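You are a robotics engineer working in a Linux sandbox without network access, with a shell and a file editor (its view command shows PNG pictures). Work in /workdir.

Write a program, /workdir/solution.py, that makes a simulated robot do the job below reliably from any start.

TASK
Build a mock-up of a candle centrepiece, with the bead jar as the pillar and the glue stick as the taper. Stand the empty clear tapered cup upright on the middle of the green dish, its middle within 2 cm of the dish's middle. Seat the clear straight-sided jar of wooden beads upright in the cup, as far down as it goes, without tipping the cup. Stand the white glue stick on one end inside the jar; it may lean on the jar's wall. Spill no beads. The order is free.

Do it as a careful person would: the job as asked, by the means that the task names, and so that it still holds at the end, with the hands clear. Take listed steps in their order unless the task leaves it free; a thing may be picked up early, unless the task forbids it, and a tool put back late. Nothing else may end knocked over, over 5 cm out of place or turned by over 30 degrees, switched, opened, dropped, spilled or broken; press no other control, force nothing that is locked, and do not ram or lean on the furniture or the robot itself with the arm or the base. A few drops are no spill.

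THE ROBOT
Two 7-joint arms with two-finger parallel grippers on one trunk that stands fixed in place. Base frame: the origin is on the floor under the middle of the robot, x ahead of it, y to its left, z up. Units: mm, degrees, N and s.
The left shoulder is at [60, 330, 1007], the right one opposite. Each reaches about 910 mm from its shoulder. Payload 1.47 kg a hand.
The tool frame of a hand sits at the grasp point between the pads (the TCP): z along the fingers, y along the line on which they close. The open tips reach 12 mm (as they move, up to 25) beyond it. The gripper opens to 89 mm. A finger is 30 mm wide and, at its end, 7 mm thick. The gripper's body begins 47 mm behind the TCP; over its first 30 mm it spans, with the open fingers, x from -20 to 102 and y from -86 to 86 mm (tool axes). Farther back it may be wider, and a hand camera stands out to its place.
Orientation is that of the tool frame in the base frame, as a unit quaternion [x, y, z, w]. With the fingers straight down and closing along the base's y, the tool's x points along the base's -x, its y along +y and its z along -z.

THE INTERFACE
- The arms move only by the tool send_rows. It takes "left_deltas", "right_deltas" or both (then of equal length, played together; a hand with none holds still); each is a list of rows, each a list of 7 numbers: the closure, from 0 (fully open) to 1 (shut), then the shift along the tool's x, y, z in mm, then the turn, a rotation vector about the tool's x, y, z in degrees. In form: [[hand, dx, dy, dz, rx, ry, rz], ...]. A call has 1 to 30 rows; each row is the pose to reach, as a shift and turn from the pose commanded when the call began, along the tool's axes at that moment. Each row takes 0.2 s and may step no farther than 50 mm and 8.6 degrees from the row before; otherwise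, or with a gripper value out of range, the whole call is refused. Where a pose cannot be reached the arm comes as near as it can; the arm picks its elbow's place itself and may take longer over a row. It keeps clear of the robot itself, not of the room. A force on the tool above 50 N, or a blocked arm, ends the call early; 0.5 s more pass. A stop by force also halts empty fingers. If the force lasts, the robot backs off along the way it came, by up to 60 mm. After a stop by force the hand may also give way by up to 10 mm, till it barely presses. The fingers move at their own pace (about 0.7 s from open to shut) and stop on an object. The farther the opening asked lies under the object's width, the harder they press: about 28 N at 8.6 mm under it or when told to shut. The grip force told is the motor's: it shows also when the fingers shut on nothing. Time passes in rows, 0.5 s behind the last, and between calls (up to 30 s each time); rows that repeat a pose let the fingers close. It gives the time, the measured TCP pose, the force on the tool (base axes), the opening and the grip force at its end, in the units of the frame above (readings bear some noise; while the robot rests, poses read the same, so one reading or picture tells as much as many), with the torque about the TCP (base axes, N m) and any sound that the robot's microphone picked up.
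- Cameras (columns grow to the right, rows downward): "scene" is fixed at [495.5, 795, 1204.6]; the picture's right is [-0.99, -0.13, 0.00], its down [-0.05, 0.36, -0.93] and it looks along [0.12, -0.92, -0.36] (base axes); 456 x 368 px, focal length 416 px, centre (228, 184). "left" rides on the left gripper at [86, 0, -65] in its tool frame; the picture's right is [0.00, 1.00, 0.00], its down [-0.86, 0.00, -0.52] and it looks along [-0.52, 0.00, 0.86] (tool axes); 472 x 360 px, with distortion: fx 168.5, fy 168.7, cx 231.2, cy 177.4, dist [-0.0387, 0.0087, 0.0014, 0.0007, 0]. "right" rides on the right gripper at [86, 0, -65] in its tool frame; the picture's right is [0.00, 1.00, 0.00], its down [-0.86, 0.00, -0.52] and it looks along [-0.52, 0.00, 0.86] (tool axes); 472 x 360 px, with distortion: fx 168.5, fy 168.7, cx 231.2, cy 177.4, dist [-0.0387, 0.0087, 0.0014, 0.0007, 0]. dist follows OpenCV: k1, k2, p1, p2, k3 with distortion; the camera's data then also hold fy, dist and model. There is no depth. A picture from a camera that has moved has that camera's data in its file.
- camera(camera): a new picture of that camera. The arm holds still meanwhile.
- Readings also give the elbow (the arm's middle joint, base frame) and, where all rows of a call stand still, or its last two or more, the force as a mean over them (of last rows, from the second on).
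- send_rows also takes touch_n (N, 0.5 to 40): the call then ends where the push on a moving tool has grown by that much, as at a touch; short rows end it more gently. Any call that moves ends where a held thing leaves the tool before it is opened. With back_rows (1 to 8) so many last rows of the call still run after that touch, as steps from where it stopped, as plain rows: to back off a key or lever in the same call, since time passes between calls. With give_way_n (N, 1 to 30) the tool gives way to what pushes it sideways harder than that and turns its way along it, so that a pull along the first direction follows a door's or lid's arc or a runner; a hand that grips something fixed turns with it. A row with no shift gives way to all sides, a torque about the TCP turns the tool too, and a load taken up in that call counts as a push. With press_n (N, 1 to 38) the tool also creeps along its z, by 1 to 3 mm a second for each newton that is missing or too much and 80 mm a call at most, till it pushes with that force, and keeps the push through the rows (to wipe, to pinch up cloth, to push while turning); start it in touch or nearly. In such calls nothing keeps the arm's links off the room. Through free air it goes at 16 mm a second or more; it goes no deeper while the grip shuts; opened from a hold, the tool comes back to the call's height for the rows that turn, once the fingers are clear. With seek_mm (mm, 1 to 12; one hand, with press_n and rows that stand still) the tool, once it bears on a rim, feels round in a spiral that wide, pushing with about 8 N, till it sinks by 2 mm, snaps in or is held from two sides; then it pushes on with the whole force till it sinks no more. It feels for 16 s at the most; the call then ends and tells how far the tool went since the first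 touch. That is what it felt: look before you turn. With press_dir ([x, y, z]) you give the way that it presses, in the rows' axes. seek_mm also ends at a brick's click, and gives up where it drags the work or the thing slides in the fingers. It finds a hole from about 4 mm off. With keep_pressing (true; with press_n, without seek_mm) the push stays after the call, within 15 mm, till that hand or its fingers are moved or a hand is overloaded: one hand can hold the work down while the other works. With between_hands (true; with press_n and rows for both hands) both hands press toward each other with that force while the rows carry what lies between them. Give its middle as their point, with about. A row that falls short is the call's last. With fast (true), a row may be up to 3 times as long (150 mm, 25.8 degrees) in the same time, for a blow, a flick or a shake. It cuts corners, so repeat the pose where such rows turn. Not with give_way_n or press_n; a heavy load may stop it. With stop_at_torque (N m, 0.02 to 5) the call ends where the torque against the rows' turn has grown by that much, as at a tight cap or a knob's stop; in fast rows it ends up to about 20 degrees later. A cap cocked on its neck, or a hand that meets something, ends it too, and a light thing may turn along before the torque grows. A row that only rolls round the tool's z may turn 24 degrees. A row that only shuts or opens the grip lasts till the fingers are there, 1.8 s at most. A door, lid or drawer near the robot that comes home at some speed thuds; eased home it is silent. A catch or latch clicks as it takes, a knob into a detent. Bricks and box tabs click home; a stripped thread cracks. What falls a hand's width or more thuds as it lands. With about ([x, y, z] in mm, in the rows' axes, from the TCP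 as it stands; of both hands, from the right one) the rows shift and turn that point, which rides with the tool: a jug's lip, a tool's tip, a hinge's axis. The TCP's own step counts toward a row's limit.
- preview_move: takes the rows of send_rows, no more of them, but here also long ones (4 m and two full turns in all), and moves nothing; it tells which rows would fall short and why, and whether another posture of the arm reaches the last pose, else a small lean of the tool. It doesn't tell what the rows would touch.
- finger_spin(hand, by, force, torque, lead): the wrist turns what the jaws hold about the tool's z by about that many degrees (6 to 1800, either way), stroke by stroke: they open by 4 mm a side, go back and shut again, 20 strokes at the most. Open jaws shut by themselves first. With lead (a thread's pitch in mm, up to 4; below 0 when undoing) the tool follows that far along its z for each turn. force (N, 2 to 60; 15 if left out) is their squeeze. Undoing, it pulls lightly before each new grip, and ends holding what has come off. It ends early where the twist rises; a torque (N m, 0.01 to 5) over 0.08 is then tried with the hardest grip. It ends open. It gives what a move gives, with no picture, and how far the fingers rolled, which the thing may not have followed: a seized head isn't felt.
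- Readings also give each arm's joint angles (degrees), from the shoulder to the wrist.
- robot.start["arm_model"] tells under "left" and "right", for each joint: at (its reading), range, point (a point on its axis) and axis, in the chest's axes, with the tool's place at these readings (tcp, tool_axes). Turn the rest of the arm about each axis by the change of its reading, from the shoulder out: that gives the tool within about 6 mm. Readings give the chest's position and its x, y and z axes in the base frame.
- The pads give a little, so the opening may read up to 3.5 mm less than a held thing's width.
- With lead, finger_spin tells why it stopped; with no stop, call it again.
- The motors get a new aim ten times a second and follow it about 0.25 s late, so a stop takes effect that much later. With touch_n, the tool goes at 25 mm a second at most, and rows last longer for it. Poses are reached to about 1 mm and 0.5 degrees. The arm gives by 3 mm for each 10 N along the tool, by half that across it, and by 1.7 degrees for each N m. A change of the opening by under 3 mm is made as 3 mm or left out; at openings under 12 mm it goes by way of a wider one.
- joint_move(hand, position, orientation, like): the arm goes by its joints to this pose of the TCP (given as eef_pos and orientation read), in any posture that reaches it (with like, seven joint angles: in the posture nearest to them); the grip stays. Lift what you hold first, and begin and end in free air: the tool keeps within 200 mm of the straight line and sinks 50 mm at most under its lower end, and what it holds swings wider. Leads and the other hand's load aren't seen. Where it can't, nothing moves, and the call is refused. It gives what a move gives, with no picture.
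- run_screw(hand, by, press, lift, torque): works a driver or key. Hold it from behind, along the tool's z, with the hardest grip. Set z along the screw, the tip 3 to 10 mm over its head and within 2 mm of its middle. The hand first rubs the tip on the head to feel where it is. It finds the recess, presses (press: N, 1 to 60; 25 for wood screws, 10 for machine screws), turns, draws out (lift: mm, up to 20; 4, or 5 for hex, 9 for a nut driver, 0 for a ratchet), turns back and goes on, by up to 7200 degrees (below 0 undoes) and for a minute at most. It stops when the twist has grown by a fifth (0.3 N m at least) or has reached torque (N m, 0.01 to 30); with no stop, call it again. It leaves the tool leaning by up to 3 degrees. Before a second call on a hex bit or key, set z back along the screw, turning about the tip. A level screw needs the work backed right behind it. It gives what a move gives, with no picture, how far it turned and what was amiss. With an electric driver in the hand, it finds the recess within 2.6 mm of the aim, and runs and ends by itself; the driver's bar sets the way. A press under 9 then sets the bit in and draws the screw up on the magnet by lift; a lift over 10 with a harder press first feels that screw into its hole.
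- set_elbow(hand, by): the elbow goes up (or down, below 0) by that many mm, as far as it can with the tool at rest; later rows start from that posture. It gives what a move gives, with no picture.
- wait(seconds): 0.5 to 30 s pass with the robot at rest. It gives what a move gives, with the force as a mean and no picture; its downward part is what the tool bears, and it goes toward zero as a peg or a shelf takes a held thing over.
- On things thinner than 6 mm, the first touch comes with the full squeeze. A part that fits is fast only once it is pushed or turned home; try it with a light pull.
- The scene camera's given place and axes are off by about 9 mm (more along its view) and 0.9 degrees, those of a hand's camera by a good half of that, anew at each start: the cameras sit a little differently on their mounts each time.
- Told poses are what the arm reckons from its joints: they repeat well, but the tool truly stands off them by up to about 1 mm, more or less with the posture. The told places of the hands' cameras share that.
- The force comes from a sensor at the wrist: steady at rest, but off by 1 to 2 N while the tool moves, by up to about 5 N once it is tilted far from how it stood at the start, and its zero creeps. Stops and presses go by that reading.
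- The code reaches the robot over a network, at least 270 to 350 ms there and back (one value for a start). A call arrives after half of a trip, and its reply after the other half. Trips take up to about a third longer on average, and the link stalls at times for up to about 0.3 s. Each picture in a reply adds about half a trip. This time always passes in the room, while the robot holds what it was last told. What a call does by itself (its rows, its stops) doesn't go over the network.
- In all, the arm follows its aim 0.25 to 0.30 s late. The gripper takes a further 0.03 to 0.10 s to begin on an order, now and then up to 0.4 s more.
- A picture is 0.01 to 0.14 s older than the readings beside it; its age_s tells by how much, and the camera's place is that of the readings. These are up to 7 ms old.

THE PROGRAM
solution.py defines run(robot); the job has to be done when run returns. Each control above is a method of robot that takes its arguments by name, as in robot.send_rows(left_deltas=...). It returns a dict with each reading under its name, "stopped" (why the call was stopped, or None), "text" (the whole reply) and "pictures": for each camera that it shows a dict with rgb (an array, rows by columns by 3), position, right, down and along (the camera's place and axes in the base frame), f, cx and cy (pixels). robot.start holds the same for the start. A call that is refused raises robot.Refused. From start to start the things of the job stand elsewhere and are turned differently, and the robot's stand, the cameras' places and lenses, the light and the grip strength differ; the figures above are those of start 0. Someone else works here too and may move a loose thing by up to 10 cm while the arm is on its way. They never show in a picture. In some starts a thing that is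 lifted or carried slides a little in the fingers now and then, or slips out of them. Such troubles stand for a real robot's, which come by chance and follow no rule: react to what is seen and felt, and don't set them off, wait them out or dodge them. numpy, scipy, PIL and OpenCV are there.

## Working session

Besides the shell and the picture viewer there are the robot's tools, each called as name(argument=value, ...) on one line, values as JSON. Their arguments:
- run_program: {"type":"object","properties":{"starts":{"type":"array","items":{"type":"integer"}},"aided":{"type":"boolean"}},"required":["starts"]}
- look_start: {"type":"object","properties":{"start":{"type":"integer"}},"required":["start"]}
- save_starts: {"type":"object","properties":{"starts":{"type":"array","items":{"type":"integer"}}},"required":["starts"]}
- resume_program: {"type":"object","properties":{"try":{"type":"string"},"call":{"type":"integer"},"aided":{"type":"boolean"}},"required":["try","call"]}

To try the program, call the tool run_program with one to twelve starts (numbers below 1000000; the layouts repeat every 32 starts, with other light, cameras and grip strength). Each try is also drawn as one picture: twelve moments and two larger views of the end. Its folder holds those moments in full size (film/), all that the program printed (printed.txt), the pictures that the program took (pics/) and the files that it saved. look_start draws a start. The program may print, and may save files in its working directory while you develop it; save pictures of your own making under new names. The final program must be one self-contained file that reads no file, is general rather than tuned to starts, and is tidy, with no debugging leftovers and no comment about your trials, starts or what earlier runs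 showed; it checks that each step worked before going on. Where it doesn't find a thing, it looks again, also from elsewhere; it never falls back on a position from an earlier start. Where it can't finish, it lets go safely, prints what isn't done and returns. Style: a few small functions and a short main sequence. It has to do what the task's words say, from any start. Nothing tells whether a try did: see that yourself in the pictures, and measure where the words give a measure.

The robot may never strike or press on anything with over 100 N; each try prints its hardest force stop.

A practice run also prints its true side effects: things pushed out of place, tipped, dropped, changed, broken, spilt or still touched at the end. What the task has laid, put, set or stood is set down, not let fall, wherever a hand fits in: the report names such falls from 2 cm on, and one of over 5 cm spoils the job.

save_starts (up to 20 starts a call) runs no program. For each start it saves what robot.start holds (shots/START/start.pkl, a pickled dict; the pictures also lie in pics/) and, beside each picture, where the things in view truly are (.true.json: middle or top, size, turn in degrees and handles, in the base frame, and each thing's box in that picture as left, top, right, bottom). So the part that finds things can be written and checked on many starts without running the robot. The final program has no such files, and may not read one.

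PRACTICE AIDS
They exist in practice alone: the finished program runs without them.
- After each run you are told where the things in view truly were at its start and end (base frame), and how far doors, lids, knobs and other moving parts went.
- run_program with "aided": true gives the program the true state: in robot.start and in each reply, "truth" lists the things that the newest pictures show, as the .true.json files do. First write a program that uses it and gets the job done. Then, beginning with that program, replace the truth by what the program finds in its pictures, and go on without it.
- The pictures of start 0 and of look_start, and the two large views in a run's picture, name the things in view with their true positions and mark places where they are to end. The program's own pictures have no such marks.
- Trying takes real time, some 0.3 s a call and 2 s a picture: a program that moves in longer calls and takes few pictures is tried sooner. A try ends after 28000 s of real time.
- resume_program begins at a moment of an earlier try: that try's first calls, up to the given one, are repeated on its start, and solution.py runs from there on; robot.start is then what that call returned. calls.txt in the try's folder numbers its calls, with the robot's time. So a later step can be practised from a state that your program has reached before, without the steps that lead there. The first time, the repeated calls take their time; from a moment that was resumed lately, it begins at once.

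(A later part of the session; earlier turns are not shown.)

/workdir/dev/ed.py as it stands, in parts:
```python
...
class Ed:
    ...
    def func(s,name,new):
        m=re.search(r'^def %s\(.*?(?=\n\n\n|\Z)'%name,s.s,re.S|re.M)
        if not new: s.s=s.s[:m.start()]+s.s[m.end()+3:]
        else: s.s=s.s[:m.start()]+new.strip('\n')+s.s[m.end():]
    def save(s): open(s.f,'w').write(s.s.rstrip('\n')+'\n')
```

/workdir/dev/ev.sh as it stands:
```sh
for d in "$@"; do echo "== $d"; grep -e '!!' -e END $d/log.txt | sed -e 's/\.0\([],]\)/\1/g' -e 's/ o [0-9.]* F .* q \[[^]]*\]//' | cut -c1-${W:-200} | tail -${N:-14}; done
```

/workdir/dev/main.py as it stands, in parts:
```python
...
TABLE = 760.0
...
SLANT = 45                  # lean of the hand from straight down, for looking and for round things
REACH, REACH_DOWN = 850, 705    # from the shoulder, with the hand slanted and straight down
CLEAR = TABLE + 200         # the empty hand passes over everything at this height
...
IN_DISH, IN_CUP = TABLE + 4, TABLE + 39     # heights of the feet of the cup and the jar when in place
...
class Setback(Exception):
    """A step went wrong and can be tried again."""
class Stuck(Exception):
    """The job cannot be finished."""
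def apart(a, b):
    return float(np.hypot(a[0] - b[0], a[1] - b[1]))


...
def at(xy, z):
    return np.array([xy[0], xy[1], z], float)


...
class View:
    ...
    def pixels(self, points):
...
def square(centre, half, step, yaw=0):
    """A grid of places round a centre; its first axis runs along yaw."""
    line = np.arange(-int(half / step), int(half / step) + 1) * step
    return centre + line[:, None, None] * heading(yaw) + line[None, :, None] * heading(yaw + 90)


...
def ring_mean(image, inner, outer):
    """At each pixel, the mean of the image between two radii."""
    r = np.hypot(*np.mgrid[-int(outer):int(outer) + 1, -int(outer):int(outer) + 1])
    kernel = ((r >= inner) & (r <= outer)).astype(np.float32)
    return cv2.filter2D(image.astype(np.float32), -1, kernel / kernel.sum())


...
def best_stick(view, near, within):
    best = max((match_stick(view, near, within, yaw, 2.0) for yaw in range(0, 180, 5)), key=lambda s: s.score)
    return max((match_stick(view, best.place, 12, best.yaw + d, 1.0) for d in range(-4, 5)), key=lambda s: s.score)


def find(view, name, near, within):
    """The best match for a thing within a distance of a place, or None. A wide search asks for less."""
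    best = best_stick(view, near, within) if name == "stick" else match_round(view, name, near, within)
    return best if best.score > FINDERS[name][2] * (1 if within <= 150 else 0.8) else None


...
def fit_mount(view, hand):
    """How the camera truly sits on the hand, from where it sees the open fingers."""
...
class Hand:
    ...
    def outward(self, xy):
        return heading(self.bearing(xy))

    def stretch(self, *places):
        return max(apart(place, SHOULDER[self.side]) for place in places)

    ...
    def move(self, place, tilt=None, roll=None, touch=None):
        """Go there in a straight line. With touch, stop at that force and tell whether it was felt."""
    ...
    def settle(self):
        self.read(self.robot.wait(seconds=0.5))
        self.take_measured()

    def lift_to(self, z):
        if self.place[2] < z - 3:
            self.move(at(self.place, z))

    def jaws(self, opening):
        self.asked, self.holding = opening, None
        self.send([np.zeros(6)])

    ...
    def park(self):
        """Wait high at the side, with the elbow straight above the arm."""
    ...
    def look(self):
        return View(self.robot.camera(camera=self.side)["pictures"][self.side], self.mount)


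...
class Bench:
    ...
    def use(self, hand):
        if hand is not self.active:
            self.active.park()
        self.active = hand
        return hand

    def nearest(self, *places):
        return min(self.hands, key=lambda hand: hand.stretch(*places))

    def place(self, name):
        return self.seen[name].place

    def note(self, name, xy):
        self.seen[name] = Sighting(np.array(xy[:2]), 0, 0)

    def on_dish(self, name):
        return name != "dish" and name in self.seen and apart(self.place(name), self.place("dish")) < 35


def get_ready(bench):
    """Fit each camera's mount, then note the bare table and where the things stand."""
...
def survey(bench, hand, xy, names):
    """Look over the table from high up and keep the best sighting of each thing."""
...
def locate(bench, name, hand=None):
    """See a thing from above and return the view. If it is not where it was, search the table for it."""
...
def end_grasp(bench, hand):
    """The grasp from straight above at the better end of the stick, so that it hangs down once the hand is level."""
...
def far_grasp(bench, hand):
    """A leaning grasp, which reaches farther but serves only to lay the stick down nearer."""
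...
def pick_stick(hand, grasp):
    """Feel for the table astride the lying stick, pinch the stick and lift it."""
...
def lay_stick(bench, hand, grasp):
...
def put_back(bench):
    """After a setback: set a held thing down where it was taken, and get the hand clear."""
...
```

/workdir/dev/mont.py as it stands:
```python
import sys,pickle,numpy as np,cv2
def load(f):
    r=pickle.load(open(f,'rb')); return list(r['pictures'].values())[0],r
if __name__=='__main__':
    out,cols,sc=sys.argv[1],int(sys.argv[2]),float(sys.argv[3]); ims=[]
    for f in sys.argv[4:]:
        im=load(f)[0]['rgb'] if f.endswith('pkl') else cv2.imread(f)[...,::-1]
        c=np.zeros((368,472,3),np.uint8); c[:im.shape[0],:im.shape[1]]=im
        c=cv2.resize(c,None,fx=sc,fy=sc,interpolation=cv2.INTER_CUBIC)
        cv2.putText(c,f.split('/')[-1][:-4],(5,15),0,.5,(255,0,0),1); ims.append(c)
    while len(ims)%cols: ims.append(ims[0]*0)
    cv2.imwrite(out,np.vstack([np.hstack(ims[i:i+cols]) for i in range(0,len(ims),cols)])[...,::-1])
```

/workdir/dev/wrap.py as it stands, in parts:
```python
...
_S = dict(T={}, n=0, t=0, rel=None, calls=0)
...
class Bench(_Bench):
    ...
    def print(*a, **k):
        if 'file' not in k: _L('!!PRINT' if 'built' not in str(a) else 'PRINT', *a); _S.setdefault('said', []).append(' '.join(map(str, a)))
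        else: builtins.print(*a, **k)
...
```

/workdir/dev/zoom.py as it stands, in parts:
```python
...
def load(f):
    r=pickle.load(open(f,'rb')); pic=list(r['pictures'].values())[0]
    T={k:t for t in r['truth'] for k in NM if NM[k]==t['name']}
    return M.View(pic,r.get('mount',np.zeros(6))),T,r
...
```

```bash
cd /workdir && python3 - <<'E'
import pickle,numpy as np
np.set_printoptions(suppress=True,precision=1)
s=pickle.load(open('shots/0/start.pkl','rb')); m=s['arm_model']['left']
for k,v in m.items(): print(k,np.array(v).tolist())
P=np.array(m['point']); print(np.linalg.norm(np.diff(P,axis=0),axis=1), np.linalg.norm(P[5]-m['tcp']))
E
sed -n 123,175p runs/010_start13/log.txt | grep -v -e find -e pic\  | cut -c1-150; sed -n '/^86/,+3p' runs/010_start13/calls.txt | cut -c1-400
```

```text
at [38.81, -15.58, -2.41, 108.56, -0.65, 86.99, -143.5]
range [[-175.0, 175.0], [-116.0, 118.0], [-175.0, 175.0], [-3.0, 181.0], [-175.0, 175.0], [-95.0, 178.0], [-175.0, 175.0]]
point [[60.0, 330.0, 0.0], [60.0, 330.0, 0.0], [-1.3, 379.3, 282.2], [39.4, 349.4, 296.3], [318.1, 144.1, 355.8], [318.1, 144.1, 355.8], [379.2, 98.9, 258.8]]
axis [[0.0, 0.0, -1.0], [0.6268, 0.7792, 0.0], [0.2093, -0.1683, -0.9633], [0.5946, 0.8039, -0.0113], [-0.8025, 0.5943, 0.0523], [0.5952, 0.8036, 0.0001], [-0.0002, 0.0001, 1.0]]
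slides [False, False, False, False, False, False, False]
tcp [379.2, 98.9, 109.0]
tool_axes [[-1.0, 0.0004, -0.0002], [0.0004, 1.0, -0.0001], [0.0002, -0.0001, -1.0]]
[  0.  293.   52.4 351.2   0.  123.2] 258.23727461387136
 193.9 #85 l move/pick_stick/bring_stick [ 597.5 -109.1  960.2] o 88.9 F [-0.4, -0.3, 0.4] q [40 29 -1 86  0 43 66]  
 198.2 #86 l move/pick_stick/bring_stick [611.6 -98.7 959.3] o 88.9 F [-0.4, 0.3, 0.2] q [ 40  61  -9  25   8  93 122]  
 198.2 !!PRINT Trying again: the left arm did not get there (out of reach).
 199.3 #87 l jaws/put_back/build [611.9 -98.3 958.6] o 88.9 F [-0.3, 0.0, 0.1] q [ 40  61  -9  25   8  93 122]  
 200.5 #88 l jaws/put_back/build [611.8 -98.3 958.7] o 88.9 F [-0.2, 0.1, 0.0] q [ 40  61  -9  25   8  93 122]  
 206.3 #89 l move/look_over/locate [654.   99.3 959.1] o 88.9 F [-0.2, 0.0, 0.3] q [ 26  17  -6 105   3  34  58]  
 211.6 #90 l move/look_over/locate [693.5 282.9 958.9] o 88.9 F [-0.4, -0.6, 0.6] q [  3  13   1 124   0  -2   1]  
 211.6     in jar False 
 216.1 #92 l move/look_over/locate [ 578.8 -117.1  959.4] o 88.9 F [-0.8, -0.7, 0.5] q [ 36  21   4 112 -10   2   8]  
 222.2 #94 l move/pick_stick/bring_stick [ 595.6 -109.1  958.2] o 88.9 F [-0.3, 0.1, 0.2] q [45 29 -7 87  5 42 62]  
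 226.7 #95 l move/pick_stick/bring_stick [609.7 -99.9 958.5] o 88.9 F [-0.2, -0.4, 0.4] q [ 41  59 -13  29  11  92 124]  
 228.3 #96 l jaws/pick_stick/bring_stick [609.8 -99.7 958.7] o 34.3 F [-0.2, -0.2, 0.3] q [ 41  59 -13  29  11  92 124]  
 230.6 #97 l move/pick_stick/bring_stick [ 612.6 -100.3  803.8] o 34.3 F [0.0, 0.0, 0.4] q [ 42  58  -7  55   6  66 124]  
 232.7 #98 l move/pick_stick/bring_stick [ 612.4 -100.8  784.2] o 34.3 F [-0.3, 0.2, 1.2] q [ 42  60  -7  56   7  64 125] stopped in row 2 (left hand)
 233.8 #99 l move/pick_stick/bring_stick [ 612.5 -101.1  785.2] o 34.3 F [-0.1, -0.1, 0.5] q [ 42  60  -7  56   7  64 125]  
 235.5 #100 l jaws/grip/pick_stick [ 612.5 -101.2  785.2] o 10.8 F [-0.1, -0.1, 0.4] q [ 42  60  -7  56   7  64 125]  
 237.3 #101 l move/lift_to/pick_stick [ 613.  -100.7  840. ] o 10.8 F [-0.3, 0.0, -0.1] q [ 42  57  -7  52   6  70 125]  rel [-49.2   0.1  20.3] tilt 
 242.6 #102 l move/stand_stick/bring_stick [678.7  17.5 873.6] o 10.8 F [-0.5, -0.7, 0.5] q [25 34  2 94 -2 28 62]  rel [-48.5   0.4  20.2] tilt 102
 247.7 #103 l move/stand_stick/bring_stick [740.5 129.1 904.3] o 10.3 F [-0.5, -0.6, 0.4] q [ 11  31   3 106 -22  -3  19]  rel [-48.5  -0.1  19.8] til
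 250.0 #104 l move/lift_to/stand_stick [ 740.8  128.6 1014. ] o 10.3 F [-0.3, -0.6, 0.4] q [  3  22  14 102 -16  12  12]  rel [-48.4   0.2  20.9] tilt
 252.8 #105 l move/stand_stick/bring_stick [ 731.4  281.8 1014.1] o 10.3 F [-0.1, -0.7, 0.8] q [ 15  18 -16 121 -15 -21  17]  rel [-48.5   0.1  19.8] 
 252.8     droop 0.0 true -0.5 len 44.0 
 255.7 #107 l move/stand_stick/bring_stick [ 720.2  282.2 1013.7] o 10.3 F [-0.6, -1.1, 0.9] q [ 22  36 -22 122  -1 -67  13]  rel [-48.8  -0.3  20.7] 
 260.9 #108 l move/stand_stick/bring_stick [719.9 282.5 905. ] o 10.3 F [-0.7, -0.8, 2.8] q [ 18  54 -18 115   4 -77  14]  rel [-48.1  -0.1  21. ] til
 262.5 #109 l jaws/stand_stick/bring_stick [719.7 282.3 904.1] o 44.9 F [-0.7, -0.9, 1.2] q [ 18  54 -18 115   3 -77  14]  
 264.2 #110 l move/lift_to/stand_stick [ 720.   282.3 1013.4] o 44.4 F [-1.0, -0.8, 1.0] q [ 22  36 -22 123  -1 -66  13]  
 265.8 #111 l jaws/stand_stick/bring_stick [ 719.7  282.4 1013.6] o 88.9 F [-0.6, -0.9, 1.2] q [ 22  36 -22 123   0 -66  12]  
 268.9 #112 l move/look_over/locate [693.8 282.2 959.9] o 88.9 F [-0.4, -0.5, 0.4] q [ -7  14   9 123 -22  -2  19]  
 268.9     in jar True 
 268.9 PRINT The centrepiece is built.
 270.8 #114 l jaws/put_back [693.9 282.4 959.7] o 88.9 F [-0.1, -0.6, 0.4] q [ -7  14   9 123 -22  -2  19]  
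 271.9 #115 l jaws/put_back [693.9 282.4 959.8] o 88.9 F [-0.2, -0.7, 0.6] q [ -7  14   9 123 -22  -2  19]  
 274.8 #116 l move/park [ 470.2  417.4 1060.5] o 88.9 F [-0.5, -0.3, 0.6] q [-28 -31  13 139  11  47  -9]  
 276.2 #117 l park [ 470.6  417.6 1059.8] o 88.9 F [-0.1, -0.1, 0.6] q [-14 -30   1 139   1  47  -1]  
 276.2 END {'cup': ([741.0, 282.0, 809.0], 0, [764.0, 854.0]), 'dish': ([739.0, 279.0, 773.0], 0, [760.0, 785.0]), 'jar': ([741.0, 281.0, 844.0], 0, [
86 198.2 s send_rows
87 199.3 s send_rows
88 200.5 s send_rows
89 206.3 s send_rows
```

```bash
cd /workdir && export OMP_NUM_THREADS=1 && python3 - <<'E'
import sys; sys.path.insert(0,'dev'); from ed import Ed
e=Ed()
e.func('stick_in_jar','''
def stick_in_jar(view, jar):
    """Whether a colourless patch as wide as the stick shows among the beads."""
    grid = square(jar, 40, 1.0)
    top = view.top(grid, IN_CUP + 20)
    plain = (np.ptp(top, axis=2) < 0.3) & (top.mean(2) > -1.3)
    return ring_mean(plain & (np.linalg.norm(grid - jar, axis=2) < 28), 0, 5).max() > 0.7
''')
e.rep('''return None if stick_in_jar(view, jar.place) else "stick"''','''return None if bench.on_dish("stick") and stick_in_jar(view, jar.place) else "stick"''')
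e.rep('''        raise Setback("the stick met something above the beads")
''','''        raise Setback("the stick met something above the beads")
    bench.note("stick", jar)
''')
e.rep('''    def aimed(self, place, tilt, roll):''','''    def within_reach(self, xy, z, tilt):
        """The place at height z over xy, drawn in as far as the arm's length asks."""
        sin, cos = np.sin(np.radians(tilt)), np.cos(np.radians(tilt))
        wrist_back, wrist_up = WRIST[0] * cos + WRIST[1] * sin, WRIST[1] * cos - WRIST[0] * sin
        reach = wrist_back + np.sqrt(ARM ** 2 - (z + wrist_up - SHOULDER_HEIGHT) ** 2)
        return at(xy[:2] - self.outward(xy) * max(self.stretch(xy) - reach, 0), z)

    def aimed(self, place, tilt, roll):''')
e.rep("            self.move(at(self.place, z))","            self.move(self.within_reach(self.place, z, self.tilt))")
e.rep("    hand.move(at(grasp.place, CLEAR), grasp.tilt, grasp.roll)","    hand.move(hand.within_reach(grasp.place, CLEAR, grasp.tilt), grasp.tilt, grasp.roll)")
e.rep('''OPEN = 88.8
''','''SHOULDER_HEIGHT = 1007
ARM, WRIST = 640, (76, 247)     # shoulder to wrist at most; the wrist from the TCP, across and along the tool
OPEN = 88.8
''')
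e.rep("REACH, REACH_DOWN = 850, 705 ","REACH, REACH_DOWN = 850, 710 ")
e.rep("/ 3.5 + 2\n    if tilt > 23:","/ 4 + 1\n    if tilt > 22:")
e.rep('''    hand.move(at(grasp.place, hand.place[2]), grasp.tilt, grasp.roll)''','''    hand.move(hand.within_reach(grasp.place, hand.place[2], grasp.tilt), grasp.tilt, grasp.roll)''')
e.save()
E
python3 - <<'E'
import pickle,numpy as np,glob
print({tuple(np.round(pickle.load(open(f,'rb'))['chest position'])) for f in glob.glob('/workdir/shots/*/start.pkl')})
E
cp dev/main.py solution.py; cat >> solution.py <<'E'


def build(bench):
    global REACH_DOWN
    get_ready(bench)
    bench.note("jar", (900, 0))
    for tilt, turn in ((20, 40), (20, 40), (14, 40), (20, 0)):
      try:
        hand = bench.nearest(bench.place("stick")); locate(bench, "stick", hand)
        REACH_DOWN = hand.stretch(bench.place("stick")) - 15 - (tilt - 3) * 4
        g = far_grasp(bench, hand); REACH_DOWN = 710
        print("far", g, bench.seen["stick"])
        pick_stick(hand, g); lay_stick(bench, hand, g._replace(place=g.place + (12, 0)))
        if turn:
            locate(bench, "stick", hand)
            g = end_grasp(bench, hand); pick_stick(hand, g)
            lay_stick(bench, hand, g._replace(roll=g.roll - turn * np.sign(g.roll)))
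      except Setback as s:
        print(s); put_back(bench)
E
cat dev/wrap.py >> solution.py
```

```text
{(np.float64(-0.0), np.float64(-0.0), np.float64(1007.0))}
```

run_program(starts=[14,20], aided=true)

```text
start 14: the program ran to its end; ended at 280 s after 121 calls; force stops 0; side effects: none; picture: runs/011_start14/film.png
truly, at the start (base frame, mm): rinsing cup middle [621.0, 55.0, 805.0], turned -75.0 degrees; green dish middle [691.0, 206.0, 773.0], turned 63.0 degrees; bead jar middle [767.0, -273.0, 803.0], turned 24.0 degrees; glue stick middle [630.0, -200.0, 765.0], turned 0.0 degrees
truly, at the end (base frame, mm): rinsing cup middle [621.0, 55.0, 805.0], turned -75.0 degrees; green dish middle [691.0, 206.0, 773.0], turned 63.0 degrees; bead jar middle [767.0, -273.0, 803.0], turned 24.0 degrees; glue stick middle [634.0, -256.0, 766.0], turned -1.0 degrees
truly, parts that move: glue gun switch slides from 0 (shut) to 10 (open) mm: 0 at the start, 0 to 0 on the way, 0 at the end; glue gun trigger slides from 0 (shut) to 14 (open) mm: -0 at the start, -0 to -0 on the way, -0 at the end
Stopping: the stick was not found. Not in place: cup, jar, stick.

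start 20: the program ran to its end; ended at 183 s after 81 calls; force stops 0; side effects: none; picture: runs/011_start20/film.png
truly, at the start (base frame, mm): rinsing cup middle [632.0, 79.0, 805.0], turned -85.0 degrees; green dish middle [608.0, 356.0, 773.0], turned -20.0 degrees; bead jar middle [725.0, -80.0, 803.0], turned 71.0 degrees; glue stick middle [580.0, -150.0, 765.0], turned 0.0 degrees
truly, at the end (base frame, mm): rinsing cup middle [632.0, 79.0, 805.0], turned -85.0 degrees; green dish middle [608.0, 356.0, 773.0], turned -20.0 degrees; bead jar middle [725.0, -80.0, 803.0], turned 71.0 degrees; glue stick middle [619.0, -159.0, 765.0], turned 3.0 degrees
The centrepiece is built.
```

```bash
cd /workdir && W=210 N=40 bash dev/ev.sh runs/011_* | grep -v END; grep -h -e grip/ -e "lay_stick.*stopped" runs/011_*/log.txt | cut -c1-110
```

```text
== runs/011_start14
 103.9 !!PRINT far Grasp(place=array([ 621.82012811, -225.93024967]), tilt=20.37607656046748, roll=np.float64(-78.50566497766984)) Sighting(place=array([ 629.44592721, -199.60229953]), yaw=89, score=np.float32(
 114.2 !!MOVED stick [630, -200, 765] -> [621, -255, 766] tilt 90 yaw 0.0 0.0 move/pick_stick/build
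 115.7 !!PRINT the fingers did not come down on the table
 117.0 !!MOVED stick [621, -256, 765] -> [625, -256, 766] tilt 90 yaw 0.0 0.0 jaws/put_back/build
 126.1     find stick w140: None !!MISSED
 165.0 !!PRINT far Grasp(place=array([ 616.68968284, -280.11102816]), tilt=21.055912530726545, roll=np.float64(-84.87899265879321)) Sighting(place=array([ 624.20442207, -254.43757826]), yaw=90, score=np.float32
 186.3 !!MOVED stick [638, -256, 765] -> [634, -256, 766] tilt 90 yaw 0.0 -1.0 jaws/lay_stick/build
 195.4     find stick w140: None !!MISSED
 271.1 !!PRINT Stopping: the stick was not found. Not in place: cup, jar, stick.
== runs/011_start20
  64.6 !!PRINT far Grasp(place=array([ 571.46585938, -175.75729744]), tilt=19.814974053249358, roll=np.float64(-73.21827033675385)) Sighting(place=array([ 578.28134704, -148.70195158]), yaw=90, score=np.float32
  80.7 !!PRINT the stick slipped out of the fingers
  93.1 !!PRINT far Grasp(place=array([ 572.47569936, -177.24057427]), tilt=20.041362053513012, roll=np.float64(-75.4016649785602)) Sighting(place=array([ 578.5, -150.2]), yaw=92, score=np.float32(0.97199744))
 108.9 !!PRINT the fingers did not shut on the stick
 110.2 !!MOVED stick [583, -151, 765] -> [596, -150, 766] tilt 90 yaw 1.0 -179.0 jaws/put_back/build
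 119.6 !!PRINT far Grasp(place=array([ 589.43329087, -175.65024435]), tilt=14.080829261313198, roll=np.float64(-75.74660628159268)) Sighting(place=array([ 593.46570968, -149.23550867]), yaw=92, score=np.float32
 137.3 #59 r move/lay_stick/build [ 591.2 -176.   839.6] stopped in row 1 (right hand): the held thing left the tool; the comma rel [11.9 -2.6 76. ] tilt 90 !!SLID stick [-5.   3.7 13.4]
 137.3 !!PRINT the stick slipped out of the fingers
 147.7 !!PRINT far Grasp(place=array([ 598.89974781, -184.65837598]), tilt=20.30973912250127, roll=np.float64(-77.90641102125721)) Sighting(place=array([ 604.62888789, -157.79460861]), yaw=93, score=np.float32(
 179.7 #75 r jaws/grip/pick_stick [ 616.4 -280.1  791.1] o 8.8 F [0.2, 0.1, 0.3] q [  1  23   4 127  -6   8 -8
  79.2 #32 r jaws/grip/pick_stick [ 571.2 -175.4  790.4] o 9.7 F [-0.2, 0.2, -0.2] q [  6  21   9 132 -12   8 
 108.9 #46 r jaws/grip/pick_stick [ 572.3 -177.   793.6] o 0.0 F [-0.2, 0.4, 1.6] q [  8  20   7 132 -13   8 -
 135.1 #57 r jaws/grip/pick_stick [ 589.1 -175.9  789.1] o 10.8 F [-0.2, 0.1, 0.0] q [  3  24  13 123 -14  20 
 137.3 #59 r move/lay_stick/build [ 591.2 -176.   839.6] o 2.9 F [-0.2, 0.3, -0.1] q [  0  18  16 122 -10  27 
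 162.7 #70 r jaws/grip/pick_stick [ 598.4 -184.5  790. ] o 9.7 F [-0.3, 0.2, 0.1] q [  4  24   9 126 -15  10 -
```

```bash
cd /workdir && export OMP_NUM_THREADS=1 && grep -h -e "find stick" -e "pic " runs/011_start14/log.txt | cut -c1-110 | head -44 | paste - - | cut -c1-150; F=$(grep -B1 -h "w140: None" runs/011_start14/log.txt runs/010_start11/log.txt | grep pic | awk '{print $4}'); echo $F; python3 dev/evf.py stick 'runs/00[89]_*' 'runs/01*'
```

```text
  30.4 #9 pic 01_l_build.get_ready	  33.0 #11 pic 02_l_build.get_ready.survey
  33.0     find stick w280: None	  37.9 #13 pic 03_l_build.get_ready.survey
  37.9     find stick w280: ([946.4, 76.3], 146, 0.67) err [316.4 276.3] wrong	  49.6 #18 pic 04_r_build.get_ready
  52.3 #20 pic 05_r_build.get_ready.survey	  52.3     find stick w280: ([884.8, -281.3], 91, 0.53) err [254.8 -81.3] wrong
  57.0 #22 pic 06_r_build.get_ready.survey	  57.0     find stick w280: None missed
  62.6 #24 pic 07_r_build.locate	  62.6     find stick w140: None
  66.0 #26 pic 08_r_build.locate.survey	  66.0     find stick w280: ([920.7, -495.2], 110, 0.56) err [ 290.7 -295.2] wrong
  70.5 #28 pic 09_r_build.locate	  70.5     find stick w140: None
  75.5 #30 pic 10_r_build.locate.survey	  75.5     find stick w280: ([977.6, 57.4], 91, 0.57) err [347.6 257.4] wrong
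  80.2 #32 pic 11_r_build.locate.survey	  80.2     find stick w280: ([882.0, -478.7], 47, 0.51) err [ 252.  -278.7] wrong
  85.0 #34 pic 12_r_build.locate	  85.0     find stick w140: None
  90.1 #36 pic 13_r_build.locate.survey	  90.1     find stick w280: None missed
  95.0 #38 pic 14_r_build.locate.survey	  95.0     find stick w280: None missed
  99.9 #40 pic 15_r_build.locate.survey	  99.9     find stick w280: ([628.4, -203.6], 90, 0.87) err [-1.6 -3.6]
 103.9 #42 pic 16_r_build.locate	 103.9     find stick w140: ([629.4, -199.6], 89, 0.84) err [-0.6  0.4]
 126.1 #51 pic 17_r_build.locate	 126.1     find stick w140: None !!MISSED
 129.1 #53 pic 18_r_build.locate.survey	 129.1     find stick w280: ([862.5, 57.4], 91, 0.6) err [237.5 313.4] wrong
 140.3 #57 pic 19_l_build.locate	 140.3     find stick w140: None
 150.6 #61 pic 20_r_build.locate.survey	 150.6     find stick w280: None missed
 155.4 #63 pic 21_r_build.locate.survey	 155.4     find stick w280: None missed
 159.0 #65 pic 22_r_build.locate.survey	 159.0     find stick w280: ([625.2, -286.4], 91, 0.69) err [  0.2 -30.4] wrong
 162.6 #67 pic 23_r_build.locate	 162.6     find stick w140: ([623.2, -255.4], 89, 0.73) err [-1.8  0.6]
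07_r_build.locate 09_r_build.locate 12_r_build.locate 17_r_build.locate 19_l_build.locate 25_r_build.locate 27_r_build.locate 30_r_build.locate 38_l_build.locate 40_l_build.locate 20_l_bring_stick.locate
absent                               n144 | false max 0.53 (09s11/96) 
bring_round.locate                   n  7 true min 0.89 (10s17/13) p10 0.89 med 0.94 err [-2.4  0.4] sd [1.  3.3] max 6.7 | false max 0.73 (10s13/13) 
bring_stick.locate                   n 54 true min 0.62 (10s13/21) p10 0.87 med 0.98 err [-1.   1.5] sd [1.  2.1] max 6.3 | false max 0.40 (10s11/20) 
build.locate                         n 11 true min 0.51 (11s14/17) p10 0.68 med 0.91 err [-1.4  0.8] sd [0.6 0.9] max 2.4 | false max 0.38 (11s14/25) 
inspect.locate                       n  1 | false max 0.36 (08s0/23) 
survey                               n 69 true min 0.49 (11s14/21) p10 0.63 med 0.95 err [-0.9 -0.5] sd [1.2 2.9] max 9.2 | false max 0.87 (10s11/21) 
```

```bash
cd /workdir && python3 dev/mont.py /tmp/a.png 3 1.25 runs/011_start14/{06,16,17,25,22}_*.pkl runs/010_start11/20_*.pkl
```

```text
(no output)
```

View /tmp/a.png

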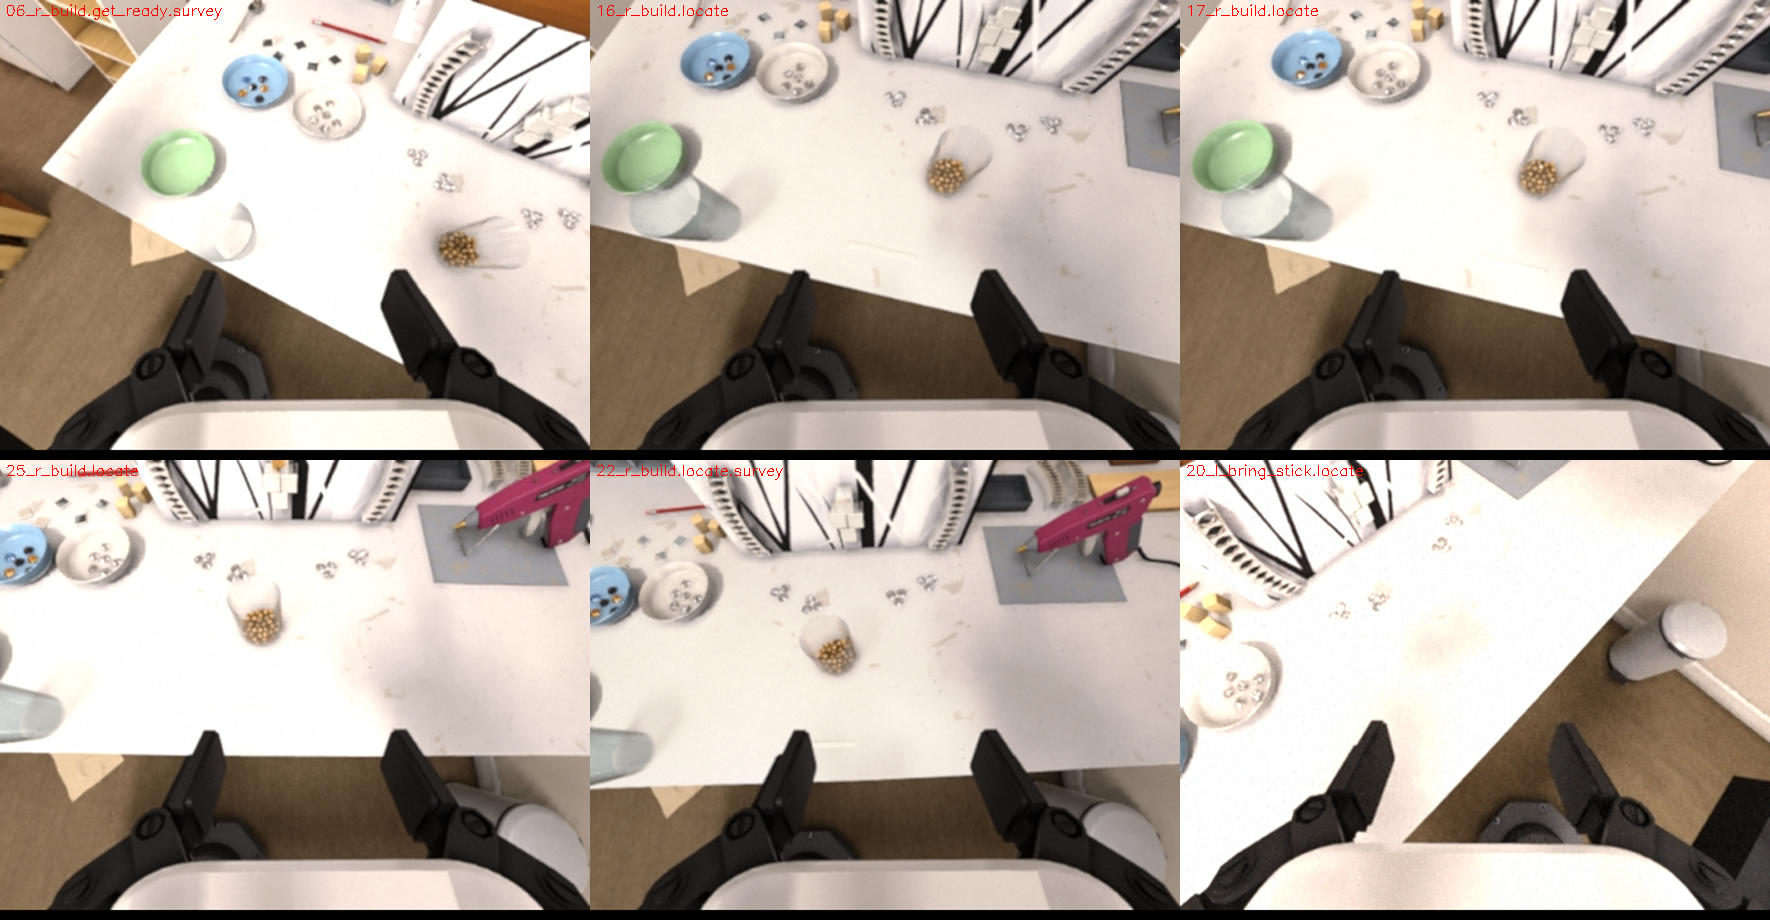

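```bash
cd /workdir && export OMP_NUM_THREADS=1 && cat > /tmp/ae.py <<'E'
import sys,glob,numpy as np,cv2
sys.path.insert(0,'dev'); import main as M; from zoom import load
for f in sorted(glob.glob(sys.argv[1]+'/*_r_*.pkl'))[:int(sys.argv[2])]:
    v,T,r=load(f); a=v.rgb; g=a.mean(2); lin=(g/255)**2.2
    st=T.get('stick'); sv=-1
    if st:
        u=v.pixels(np.array(st['centre'],float)+(20,0,0)).astype(int); sv=a[max(u[1]-2,0):u[1]+3,max(u[0]-2,0):u[0]+3].reshape(-1,3).mean(0).round()
    print(f.split('/')[-1][:22].ljust(22),r['arm'][0].round(),'mean %.0f lin %.3f centre %.0f clin %.3f sat %.2f body %.0f fing %.0f'%(g.mean(),lin.mean(),g[90:270,118:354].mean(),lin[90:270,118:354].mean(),(g>250).mean(),g[335:355,200:260].mean(),np.percentile(g[300:340,60:100],30)),sv)
E
python3 /tmp/ae.py runs/011_start14 28 2>/dev/null
```

```text
04_r_build.get_ready.p [ 720. -200.  990.] mean 154 lin 0.392 centre 177 clin 0.498 sat 0.00 body 160 fing 22 [226. 213. 205.]
05_r_build.get_ready.s [ 600. -261.  989.] mean 179 lin 0.566 centre 209 clin 0.749 sat 0.21 body 212 fing 33 [255. 255. 255.]
06_r_build.get_ready.s [600. -60. 990.] mean 180 lin 0.576 centre 207 clin 0.740 sat 0.26 body 248 fing 39 [40. 36. 33.]
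07_r_build.locate.pkl  [ 841. -284.  960.] mean 165 lin 0.469 centre 189 clin 0.593 sat 0.02 body 167 fing 27 [194. 179. 170.]
08_r_build.locate.surv [ 720. -350.  989.] mean 167 lin 0.473 centre 187 clin 0.567 sat 0.02 body 167 fing 26 [38. 35. 33.]
09_r_build.locate.pkl  [ 877. -487.  961.] mean 163 lin 0.458 centre 174 clin 0.518 sat 0.04 body 177 fing 29 [nan nan nan]
10_r_build.locate.surv [ 720. -120.  990.] mean 165 lin 0.462 centre 194 clin 0.611 sat 0.01 body 182 fing 25 [254. 246. 235.]
11_r_build.locate.surv [ 620. -350.  990.] mean 179 lin 0.565 centre 211 clin 0.750 sat 0.21 body 196 fing 32 [255. 255. 254.]
12_r_build.locate.pkl  [ 838. -470.  960.] mean 165 lin 0.465 centre 179 clin 0.541 sat 0.03 body 173 fing 28 [nan nan nan]
13_r_build.locate.surv [ 621. -121.  990.] mean 167 lin 0.487 centre 200 clin 0.677 sat 0.01 body 211 fing 31 [255. 252. 240.]
14_r_build.locate.surv [ 540. -350.  990.] mean 175 lin 0.554 centre 186 clin 0.642 sat 0.24 body 211 fing 35 [255. 255. 255.]
15_r_build.locate.surv [ 540. -120.  990.] mean 157 lin 0.450 centre 171 clin 0.542 sat 0.00 body 225 fing 34 [244. 234. 222.]
16_r_build.locate.pkl  [ 584. -213.  960.] mean 161 lin 0.456 centre 187 clin 0.611 sat 0.00 body 195 fing 29 [251. 241. 231.]
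17_r_build.locate.pkl  [ 586. -210.  960.] mean 172 lin 0.528 centre 198 clin 0.691 sat 0.14 body 210 fing 32 [255. 255. 245.]
18_r_build.locate.surv [ 540. -120.  990.] mean 178 lin 0.579 centre 187 clin 0.640 sat 0.32 body 253 fing 42 [255. 255. 246.]
20_r_build.locate.surv [ 620. -119.  991.] mean 180 lin 0.572 centre 212 clin 0.762 sat 0.21 body 231 fing 35 [45. 41. 38.]
21_r_build.locate.surv [ 539. -350.  989.] mean 168 lin 0.509 centre 181 clin 0.608 sat 0.15 body 200 fing 32 [255. 255. 248.]
22_r_build.locate.surv [ 621. -350.  990.] mean 164 lin 0.472 centre 196 clin 0.634 sat 0.01 body 179 fing 28 [245. 235. 224.]
23_r_build.locate.pkl  [ 580. -291.  960.] mean 165 lin 0.490 centre 192 clin 0.649 sat 0.02 body 191 fing 30 [254. 249. 238.]
24_r_build.locate.pkl  [ 579. -262.  959.] mean 166 lin 0.495 centre 193 clin 0.653 sat 0.03 body 198 fing 30 [255. 252. 240.]
25_r_build.locate.pkl  [ 584. -326.  960.] mean 179 lin 0.576 centre 205 clin 0.730 sat 0.27 body 205 fing 34 [254. 254. 254.]
26_r_build.locate.surv [ 539. -350.  989.] mean 171 lin 0.531 centre 184 clin 0.627 sat 0.20 body 205 fing 34 [255. 255. 254.]
27_r_build.locate.pkl  [ 826. -274.  959.] mean 169 lin 0.487 centre 189 clin 0.593 sat 0.03 body 168 fing 27 [173. 159. 148.]
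28_r_build.locate.surv [ 620. -350.  990.] mean 181 lin 0.575 centre 213 clin 0.763 sat 0.25 body 200 fing 33 [255. 255. 251.]
29_r_build.locate.surv [ 721. -350.  990.] mean 175 lin 0.526 centre 196 clin 0.631 sat 0.07 body 177 fing 28 [252. 239. 229.]
30_r_build.locate.pkl  [ 877. -486.  960.] mean 163 lin 0.456 centre 174 clin 0.517 sat 0.04 body 176 fing 29 [nan nan nan]
31_r_build.locate.surv [ 541. -120.  989.] mean 178 lin 0.579 centre 187 clin 0.640 sat 0.32 body 253 fing 42 [255. 254. 245.]
32_r_build.locate.surv [ 621. -121.  989.] mean 181 lin 0.577 centre 212 clin 0.764 sat 0.22 body 232 fing 35 [133. 129. 125.]
```

```bash
cd /workdir && cp dev/main.py solution.py; cat >> solution.py <<'E'


POSES = [(200,45,45),(200,45,45),(200,45,45),(200,-10,45),(200,-60,45),(165,-60,45),(165,-30,45),(165,10,45),(120,-30,45),(120,0,45),(120,30,45),(165,-20,62),(165,0,25),(165,-40,25)]
def build(bench):
    for hand in bench.hands: hand.park()
    hand = bench.use(bench.hands[1])
    hand.move(at((720, -200), CLEAR + 30), SLANT, 0); hand.settle()
    hand.mount = fit_mount(hand.look(), hand)
    xy = np.array(_S['T']['stick']['centre'][:2])
    for z, short, tilt in POSES:
        hand.move(at(xy - short * hand.outward(xy), TABLE + z), tilt, 0)
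        v = hand.look(); s = best_stick(v, xy + (15, 10), 60); u = v.pixels(at(xy + (15, 0), TABLE)).astype(int)
        print("POSE", z, short, tilt, "score %.2f" % s.score, "err", (s.place - xy).round(1), s.yaw, "row", u[1], v.rgb[u[1]-2:u[1]+3, u[0]-10:u[0]+10].mean((0, 1)).round())
E
cat dev/wrap.py >> solution.py
```

```text
(no output)
```

run_program(starts=[14,11,13,12], aided=true)

```text
start 14: the program ran to its end; ended at 76 s after 44 calls; force stops 0; side effects: none; picture: runs/012_start14/film.png
truly, at the start (base frame, mm): rinsing cup middle [621.0, 55.0, 805.0], turned -75.0 degrees; green dish middle [691.0, 206.0, 773.0], turned 63.0 degrees; bead jar middle [767.0, -273.0, 803.0], turned 24.0 degrees; glue stick middle [630.0, -200.0, 765.0], turned 0.0 degrees
truly, at the end (base frame, mm): rinsing cup middle [621.0, 55.0, 805.0], turned -75.0 degrees; green dish middle [691.0, 206.0, 773.0], turned 63.0 degrees; bead jar middle [767.0, -273.0, 803.0], turned 24.0 degrees; glue stick middle [630.0, -200.0, 765.0], turned 0.0 degrees
The centrepiece is built.

start 11: the program ran to its end; ended at 79 s after 44 calls; force stops 0; side effects: none; picture: runs/012_start11/film.png
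truly, at the start (base frame, mm): rinsing cup middle [565.0, -35.0, 805.0], turned -171.0 degrees; green dish middle [580.0, 394.0, 773.0], turned -167.0 degrees; bead jar middle [701.0, -82.0, 803.0], turned 132.0 degrees; glue stick middle [580.0, -200.0, 765.0], turned 0.0 degrees
truly, at the end (base frame, mm): rinsing cup middle [565.0, -35.0, 805.0], turned -171.0 degrees; green dish middle [580.0, 394.0, 773.0], turned -167.0 degrees; bead jar middle [701.0, -82.0, 803.0], turned 132.0 degrees; glue stick middle [580.0, -200.0, 765.0], turned 0.0 degrees
The centrepiece is built.

start 13: the program ran to its end; ended at 78 s after 44 calls; force stops 0; side effects: none; picture: runs/012_start13/film.png
truly, at the start (base frame, mm): rinsing cup middle [715.0, -17.0, 805.0], turned -174.0 degrees; green dish middle [739.0, 279.0, 773.0], turned -123.0 degrees; bead jar middle [723.0, -185.0, 803.0], turned -174.0 degrees; glue stick middle [630.0, -200.0, 765.0], turned 0.0 degrees
truly, at the end (base frame, mm): rinsing cup middle [715.0, -17.0, 805.0], turned -174.0 degrees; green dish middle [739.0, 279.0, 773.0], turned -123.0 degrees; bead jar middle [723.0, -185.0, 803.0], turned -174.0 degrees; glue stick middle [630.0, -200.0, 765.0], turned 0.0 degrees
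The centrepiece is built.

start 12: the program ran to its end; ended at 74 s after 44 calls; force stops 0; side effects: none; picture: runs/012_start12/film.png
truly, at the start (base frame, mm): rinsing cup middle [723.0, 107.0, 805.0], turned 2.0 degrees; green dish middle [681.0, 287.0, 773.0], turned -108.0 degrees; bead jar middle [805.0, -127.0, 803.0], turned 79.0 degrees; glue stick middle [630.0, -150.0, 765.0], turned 0.0 degrees
truly, at the end (base frame, mm): rinsing cup middle [723.0, 107.0, 805.0], turned 2.0 degrees; green dish middle [681.0, 287.0, 773.0], turned -108.0 degrees; bead jar middle [805.0, -127.0, 803.0], turned 79.0 degrees; glue stick middle [630.0, -150.0, 765.0], turned 0.0 degrees
The centrepiece is built.
```

```bash
cd /workdir && for d in runs/012_*; do echo $d; grep -e POSE -e CRASH -e Error $d/log.txt | cut -c21-; done
```

```text
runs/012_start11
200 45 45 score 0.99 err [-2.  1.] 90 row 194 [239. 224. 212.]
200 45 45 score 1.00 err [-2.  1.] 90 row 194 [244. 229. 217.]
200 45 45 score 1.01 err [-2.  2.] 91 row 194 [210. 196. 186.]
200 -10 45 score 0.96 err [-3.  3.] 89 row 226 [219. 202. 194.]
200 -60 45 score 0.96 err [-3.  3.] 90 row 256 [215. 199. 191.]
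165 -60 45 score 0.95 err [-3.  0.] 91 row 261 [183. 170. 164.]
165 -30 45 score 0.97 err [-3.  1.] 91 row 240 [212. 196. 189.]
165 10 45 score 1.00 err [-2.  4.] 91 row 213 [231. 214. 204.]
120 -30 45 score 0.93 err [-3.  2.] 90 row 245 [218. 202. 195.]
120 0 45 score 1.00 err [-2.  0.] 90 row 221 [242. 226. 215.]
120 30 45 score 0.94 err [-3.  0.] 91 row 197 [247. 233. 220.]
165 -20 62 score 0.97 err [-2.  1.] 90 row 269 [223. 206. 198.]
165 0 25 score 0.97 err [-2.  2.] 91 row 183 [215. 198. 191.]
165 -40 25 score 0.93 err [-2.1  2.4] 91 row 209 [218. 202. 194.]
runs/012_start12
200 45 45 score 0.73 err [ 0. -1.] 90 row 192 [230. 227. 217.]
200 45 45 score 0.66 err [ 0. -1.] 90 row 192 [234. 231. 220.]
200 45 45 score 0.67 err [-0. -1.] 89 row 192 [247. 244. 233.]
200 -10 45 score 0.94 err [-1.  0.] 91 row 223 [207. 200. 188.]
200 -60 45 score 0.94 err [-0.9  1. ] 91 row 254 [219. 209. 197.]
165 -60 45 score 0.98 err [-1.  1.] 90 row 259 [227. 218. 205.]
165 -30 45 score 0.98 err [-1.  0.] 90 row 238 [210. 199. 187.]
165 10 45 score 0.83 err [-1.  1.] 90 row 211 [216. 212. 202.]
120 -30 45 score 0.91 err [-1. -1.] 91 row 242 [223. 212. 200.]
120 0 45 score 0.99 err [-1. -1.] 90 row 218 [223. 219. 208.]
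120 30 45 score 0.76 err [-0. -2.] 91 row 194 [243. 241. 230.]
165 -20 62 score 0.96 err [-1.  0.] 90 row 266 [226. 217. 205.]
165 0 25 score 0.97 err [-1.  0.] 90 row 181 [213. 203. 191.]
165 -40 25 score 0.89 err [-1.  2.] 91 row 205 [214. 206. 195.]
runs/012_start13
200 45 45 score 0.97 err [-2.  2.] 90 row 196 [243. 238. 230.]
200 45 45 score 0.96 err [-3.  2.] 90 row 196 [245. 240. 233.]
200 45 45 score 0.60 err [-2.  2.] 91 row 196 [254. 252. 244.]
200 -10 45 score 0.94 err [-2.  2.] 91 row 227 [226. 220. 215.]
200 -60 45 score 0.88 err [-2.  1.] 90 row 258 [218. 212. 208.]
165 -60 45 score 0.94 err [-2.  2.] 90 row 264 [215. 209. 206.]
165 -30 45 score 0.96 err [-2.  0.] 91 row 243 [197. 192. 190.]
165 10 45 score 1.00 err [-2.  0.] 90 row 215 [232. 226. 221.]
120 -30 45 score 0.97 err [-2. -0.] 89 row 248 [214. 209. 207.]
120 0 45 score 1.01 err [-2. -1.] 91 row 223 [250. 246. 241.]
120 30 45 score 0.98 err [-1. -1.] 90 row 199 [231. 225. 219.]
165 -20 62 score 0.98 err [-2.  2.] 90 row 272 [224. 218. 214.]
165 0 25 score 0.96 err [-2.  1.] 90 row 186 [223. 217. 214.]
165 -40 25 score 0.69 err [-1.2 36.9] 88 row 210 [226. 219. 215.]
runs/012_start14
200 45 45 score 0.30 err [ 26.3 -14.1] 161 row 195 [255. 255. 255.]
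200 45 45 score 0.78 err [-1.  3.] 90 row 195 [252. 243. 232.]
200 45 45 score 0.83 err [-1.  1.] 90 row 195 [252. 244. 232.]
200 -10 45 score 0.97 err [-1.  2.] 90 row 226 [249. 238. 227.]
200 -60 45 score 0.87 err [-2.  4.] 90 row 255 [253. 240. 230.]
165 -60 45 score 0.93 err [-1.  2.] 90 row 260 [244. 232. 222.]
165 -30 45 score 0.97 err [-1.  2.] 90 row 239 [247. 234. 223.]
165 10 45 score 0.73 err [-2.  7.] 90 row 213 [255. 255. 246.]
120 -30 45 score 0.94 err [-2.  3.] 90 row 243 [253. 240. 230.]
120 0 45 score 0.79 err [-1.  0.] 90 row 220 [254. 254. 248.]
120 30 45 score 0.40 err [ -1.1 -16. ] 87 row 198 [255. 255. 254.]
165 -20 62 score 0.98 err [-1.  0.] 89 row 267 [247. 234. 224.]
165 0 25 score 0.96 err [-2.  3.] 90 row 184 [243. 231. 221.]
165 -40 25 score 0.84 err [-1.  1.] 90 row 209 [254. 245. 234.]
```

```bash
cd /workdir && export OMP_NUM_THREADS=1 && grep -h -A5 "PRINT far" runs/011_start20/log.txt | sed -n 8,13p | cut -c1-170; python3 - <<'E'
import sys; sys.path.insert(0,'dev'); from ed import Ed
e=Ed()
e.rep('''        sighting = find(view, name, view.place[:2] + 70 * hand.outward(view.place), 280)
        if not sighting or bench.nearest(sighting.place).stretch(sighting.place) > REACH + 30:
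            continue
''','''        ahead, reach = (0, REACH_DOWN + 110) if name == "stick" else (70, REACH + 30)
        sighting = find(view, name, view.place[:2] + ahead * hand.outward(view.place), 210 + ahead)
        if not sighting or bench.nearest(sighting.place).stretch(sighting.place) > reach:
            continue
''')
e.func('look_over','''
def look_over(hand, xy, z=CLEAR, short=45):
    """A picture from above a place, with the TCP somewhat short of it."""
    if apart(hand.place, xy) > abs(short) + 70:
        hand.lift_to(min(z, CLEAR) if z > TABLE + 170 else CLEAR)
    hand.move(hand.within_reach(xy - short * hand.outward(xy), z, SLANT), SLANT, 0)
    return hand.look()
''')
e.func('look_over','''
def look_over(hand, xy, z=CLEAR, short=45):
    """A picture from above a place, with the TCP somewhat short of it."""
    goal = hand.within_reach(xy - short * hand.outward(xy), z, SLANT)
    if apart(hand.place, goal) > 40:
        hand.lift_to(CLEAR)
    hand.move(goal, SLANT, 0)
    return hand.look()


def follow(bench, name, hand):
    """Look again where a thing was last seen, till it shows twice in one place. Return that view, or None."""
    looks = list(STICK_LOOKS if name == "stick" else ROUND_LOOKS)
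    for _ in range(len(looks) + 3):
        last = bench.place(name)
        viewer = hand or bench.active
        if viewer.stretch(last) > REACH + 30:
            viewer = bench.nearest(last)
        view = look_over(bench.use(viewer), last, *looks[0])
        sighting = find(view, name, last, 140)
        if sighting:
            bench.seen[name] = sighting
            if apart(sighting.place, last) < 25:
                return view
        elif not (looks := looks[1:]):
            break
    del bench.seen[name]
    return None
''')
e.func('locate','''
def locate(bench, name, hand=None):
    """See a thing from above and return the view. If it is not where it was, search the table for it."""
    lookouts = [(x, y) for x in (660, 600, 720, 540) for y in (-360, -240, -120, -10, 120, 240, 360)]
    if name in bench.seen:
        lookouts.sort(key=lambda xy: apart(xy, bench.place(name)))
    for xy in lookouts:
        if name not in bench.seen:
            survey(bench, bench.nearest(xy), xy, [name])
        if name in bench.seen and (view := follow(bench, name, hand)):
            return view
    raise Stuck(f"the {name} was not found")
''')
e.rep('''FINGER_HALF = 15
''','''FINGER_HALF = 15
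# Heights of the TCP and how far it stays short of a thing, for a look at it.
# The white stick shows best in the hand's shadow.
ROUND_LOOKS = ((CLEAR, 45), (CLEAR, 10))
STICK_LOOKS = ((TABLE + 170, -25), (CLEAR, 45), (CLEAR, -10))
''')
e.rep("hand.place[2] + 1.5 - grasp.tilt / 15","hand.place[2] + 1.5 - grasp.tilt / 5")
e.rep("hand.jaws(34 - grasp.tilt / 2)","hand.jaws(34 - grasp.tilt / 3)",all=True)
e.save()
E
python3 --version
cp dev/main.py solution.py; cat >> solution.py <<'E'


def build(bench):
    global REACH_DOWN
    get_ready(bench)
    bench.note("jar", (900, 0))
    for tilt, turn in ((20, 0), (14, 40), (20, 40), (20, 0)):
      try:
        hand = bench.nearest(bench.place("stick") if "stick" in bench.seen else (600,-200)); locate(bench, "stick", hand)
        REACH_DOWN = hand.stretch(bench.place("stick")) - 15 - (tilt - 3) * 4
        g = far_grasp(bench, hand); REACH_DOWN = 710
        print("far", np.round(g.tilt), np.round(g.roll))
        pick_stick(hand, g); lay_stick(bench, hand, g._replace(place=g.place + (12, 0)))
        if turn:
            locate(bench, "stick", hand)
            g = end_grasp(bench, hand); pick_stick(hand, g)
            lay_stick(bench, hand, g._replace(roll=g.roll - turn * np.sign(g.roll)))
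      except Setback as s:
        print(s); put_back(bench)
E
cat dev/wrap.py >> solution.py
```

```text
  93.1 !!PRINT far Grasp(place=array([ 572.47569936, -177.24057427]), tilt=20.041362053513012, roll=np.float64(-75.4016649785602)) Sighting(place=array([ 578.5, -150.2]),
  99.9 #41 r move/pick_stick/build [ 572.2 -177.9  960.1] o 88.9 F [0.1, 0.2, -0.1] q [  3   0  13 125   0  34 -76]  
 101.6 #42 r jaws/pick_stick/build [ 572.1 -177.8  960.2] o 23.8 F [0.2, 0.1, 0.1] q [  3   0  13 125   0  34 -76]  
 103.6 #43 r move/pick_stick/build [ 572.5 -177.3  805. ] o 23.8 F [-0.5, 0.2, -0.3] q [  7  18   9 132 -11  10 -67]  
 105.5 #44 r move/pick_stick/build [ 572.8 -176.8  789.9] o 23.8 F [-0.8, -0.2, 0.7] q [  8  21   7 132 -13   8 -66] stopped in row 2 (right hand): the force on the tool 
 106.5 #45 r move/pick_stick/build [ 572.2 -177.8  790.2] o 23.8 F [-0.3, -0.1, 0.1] q [  8  21   7 132 -13   8 -66]  
Python 3.13.15
```

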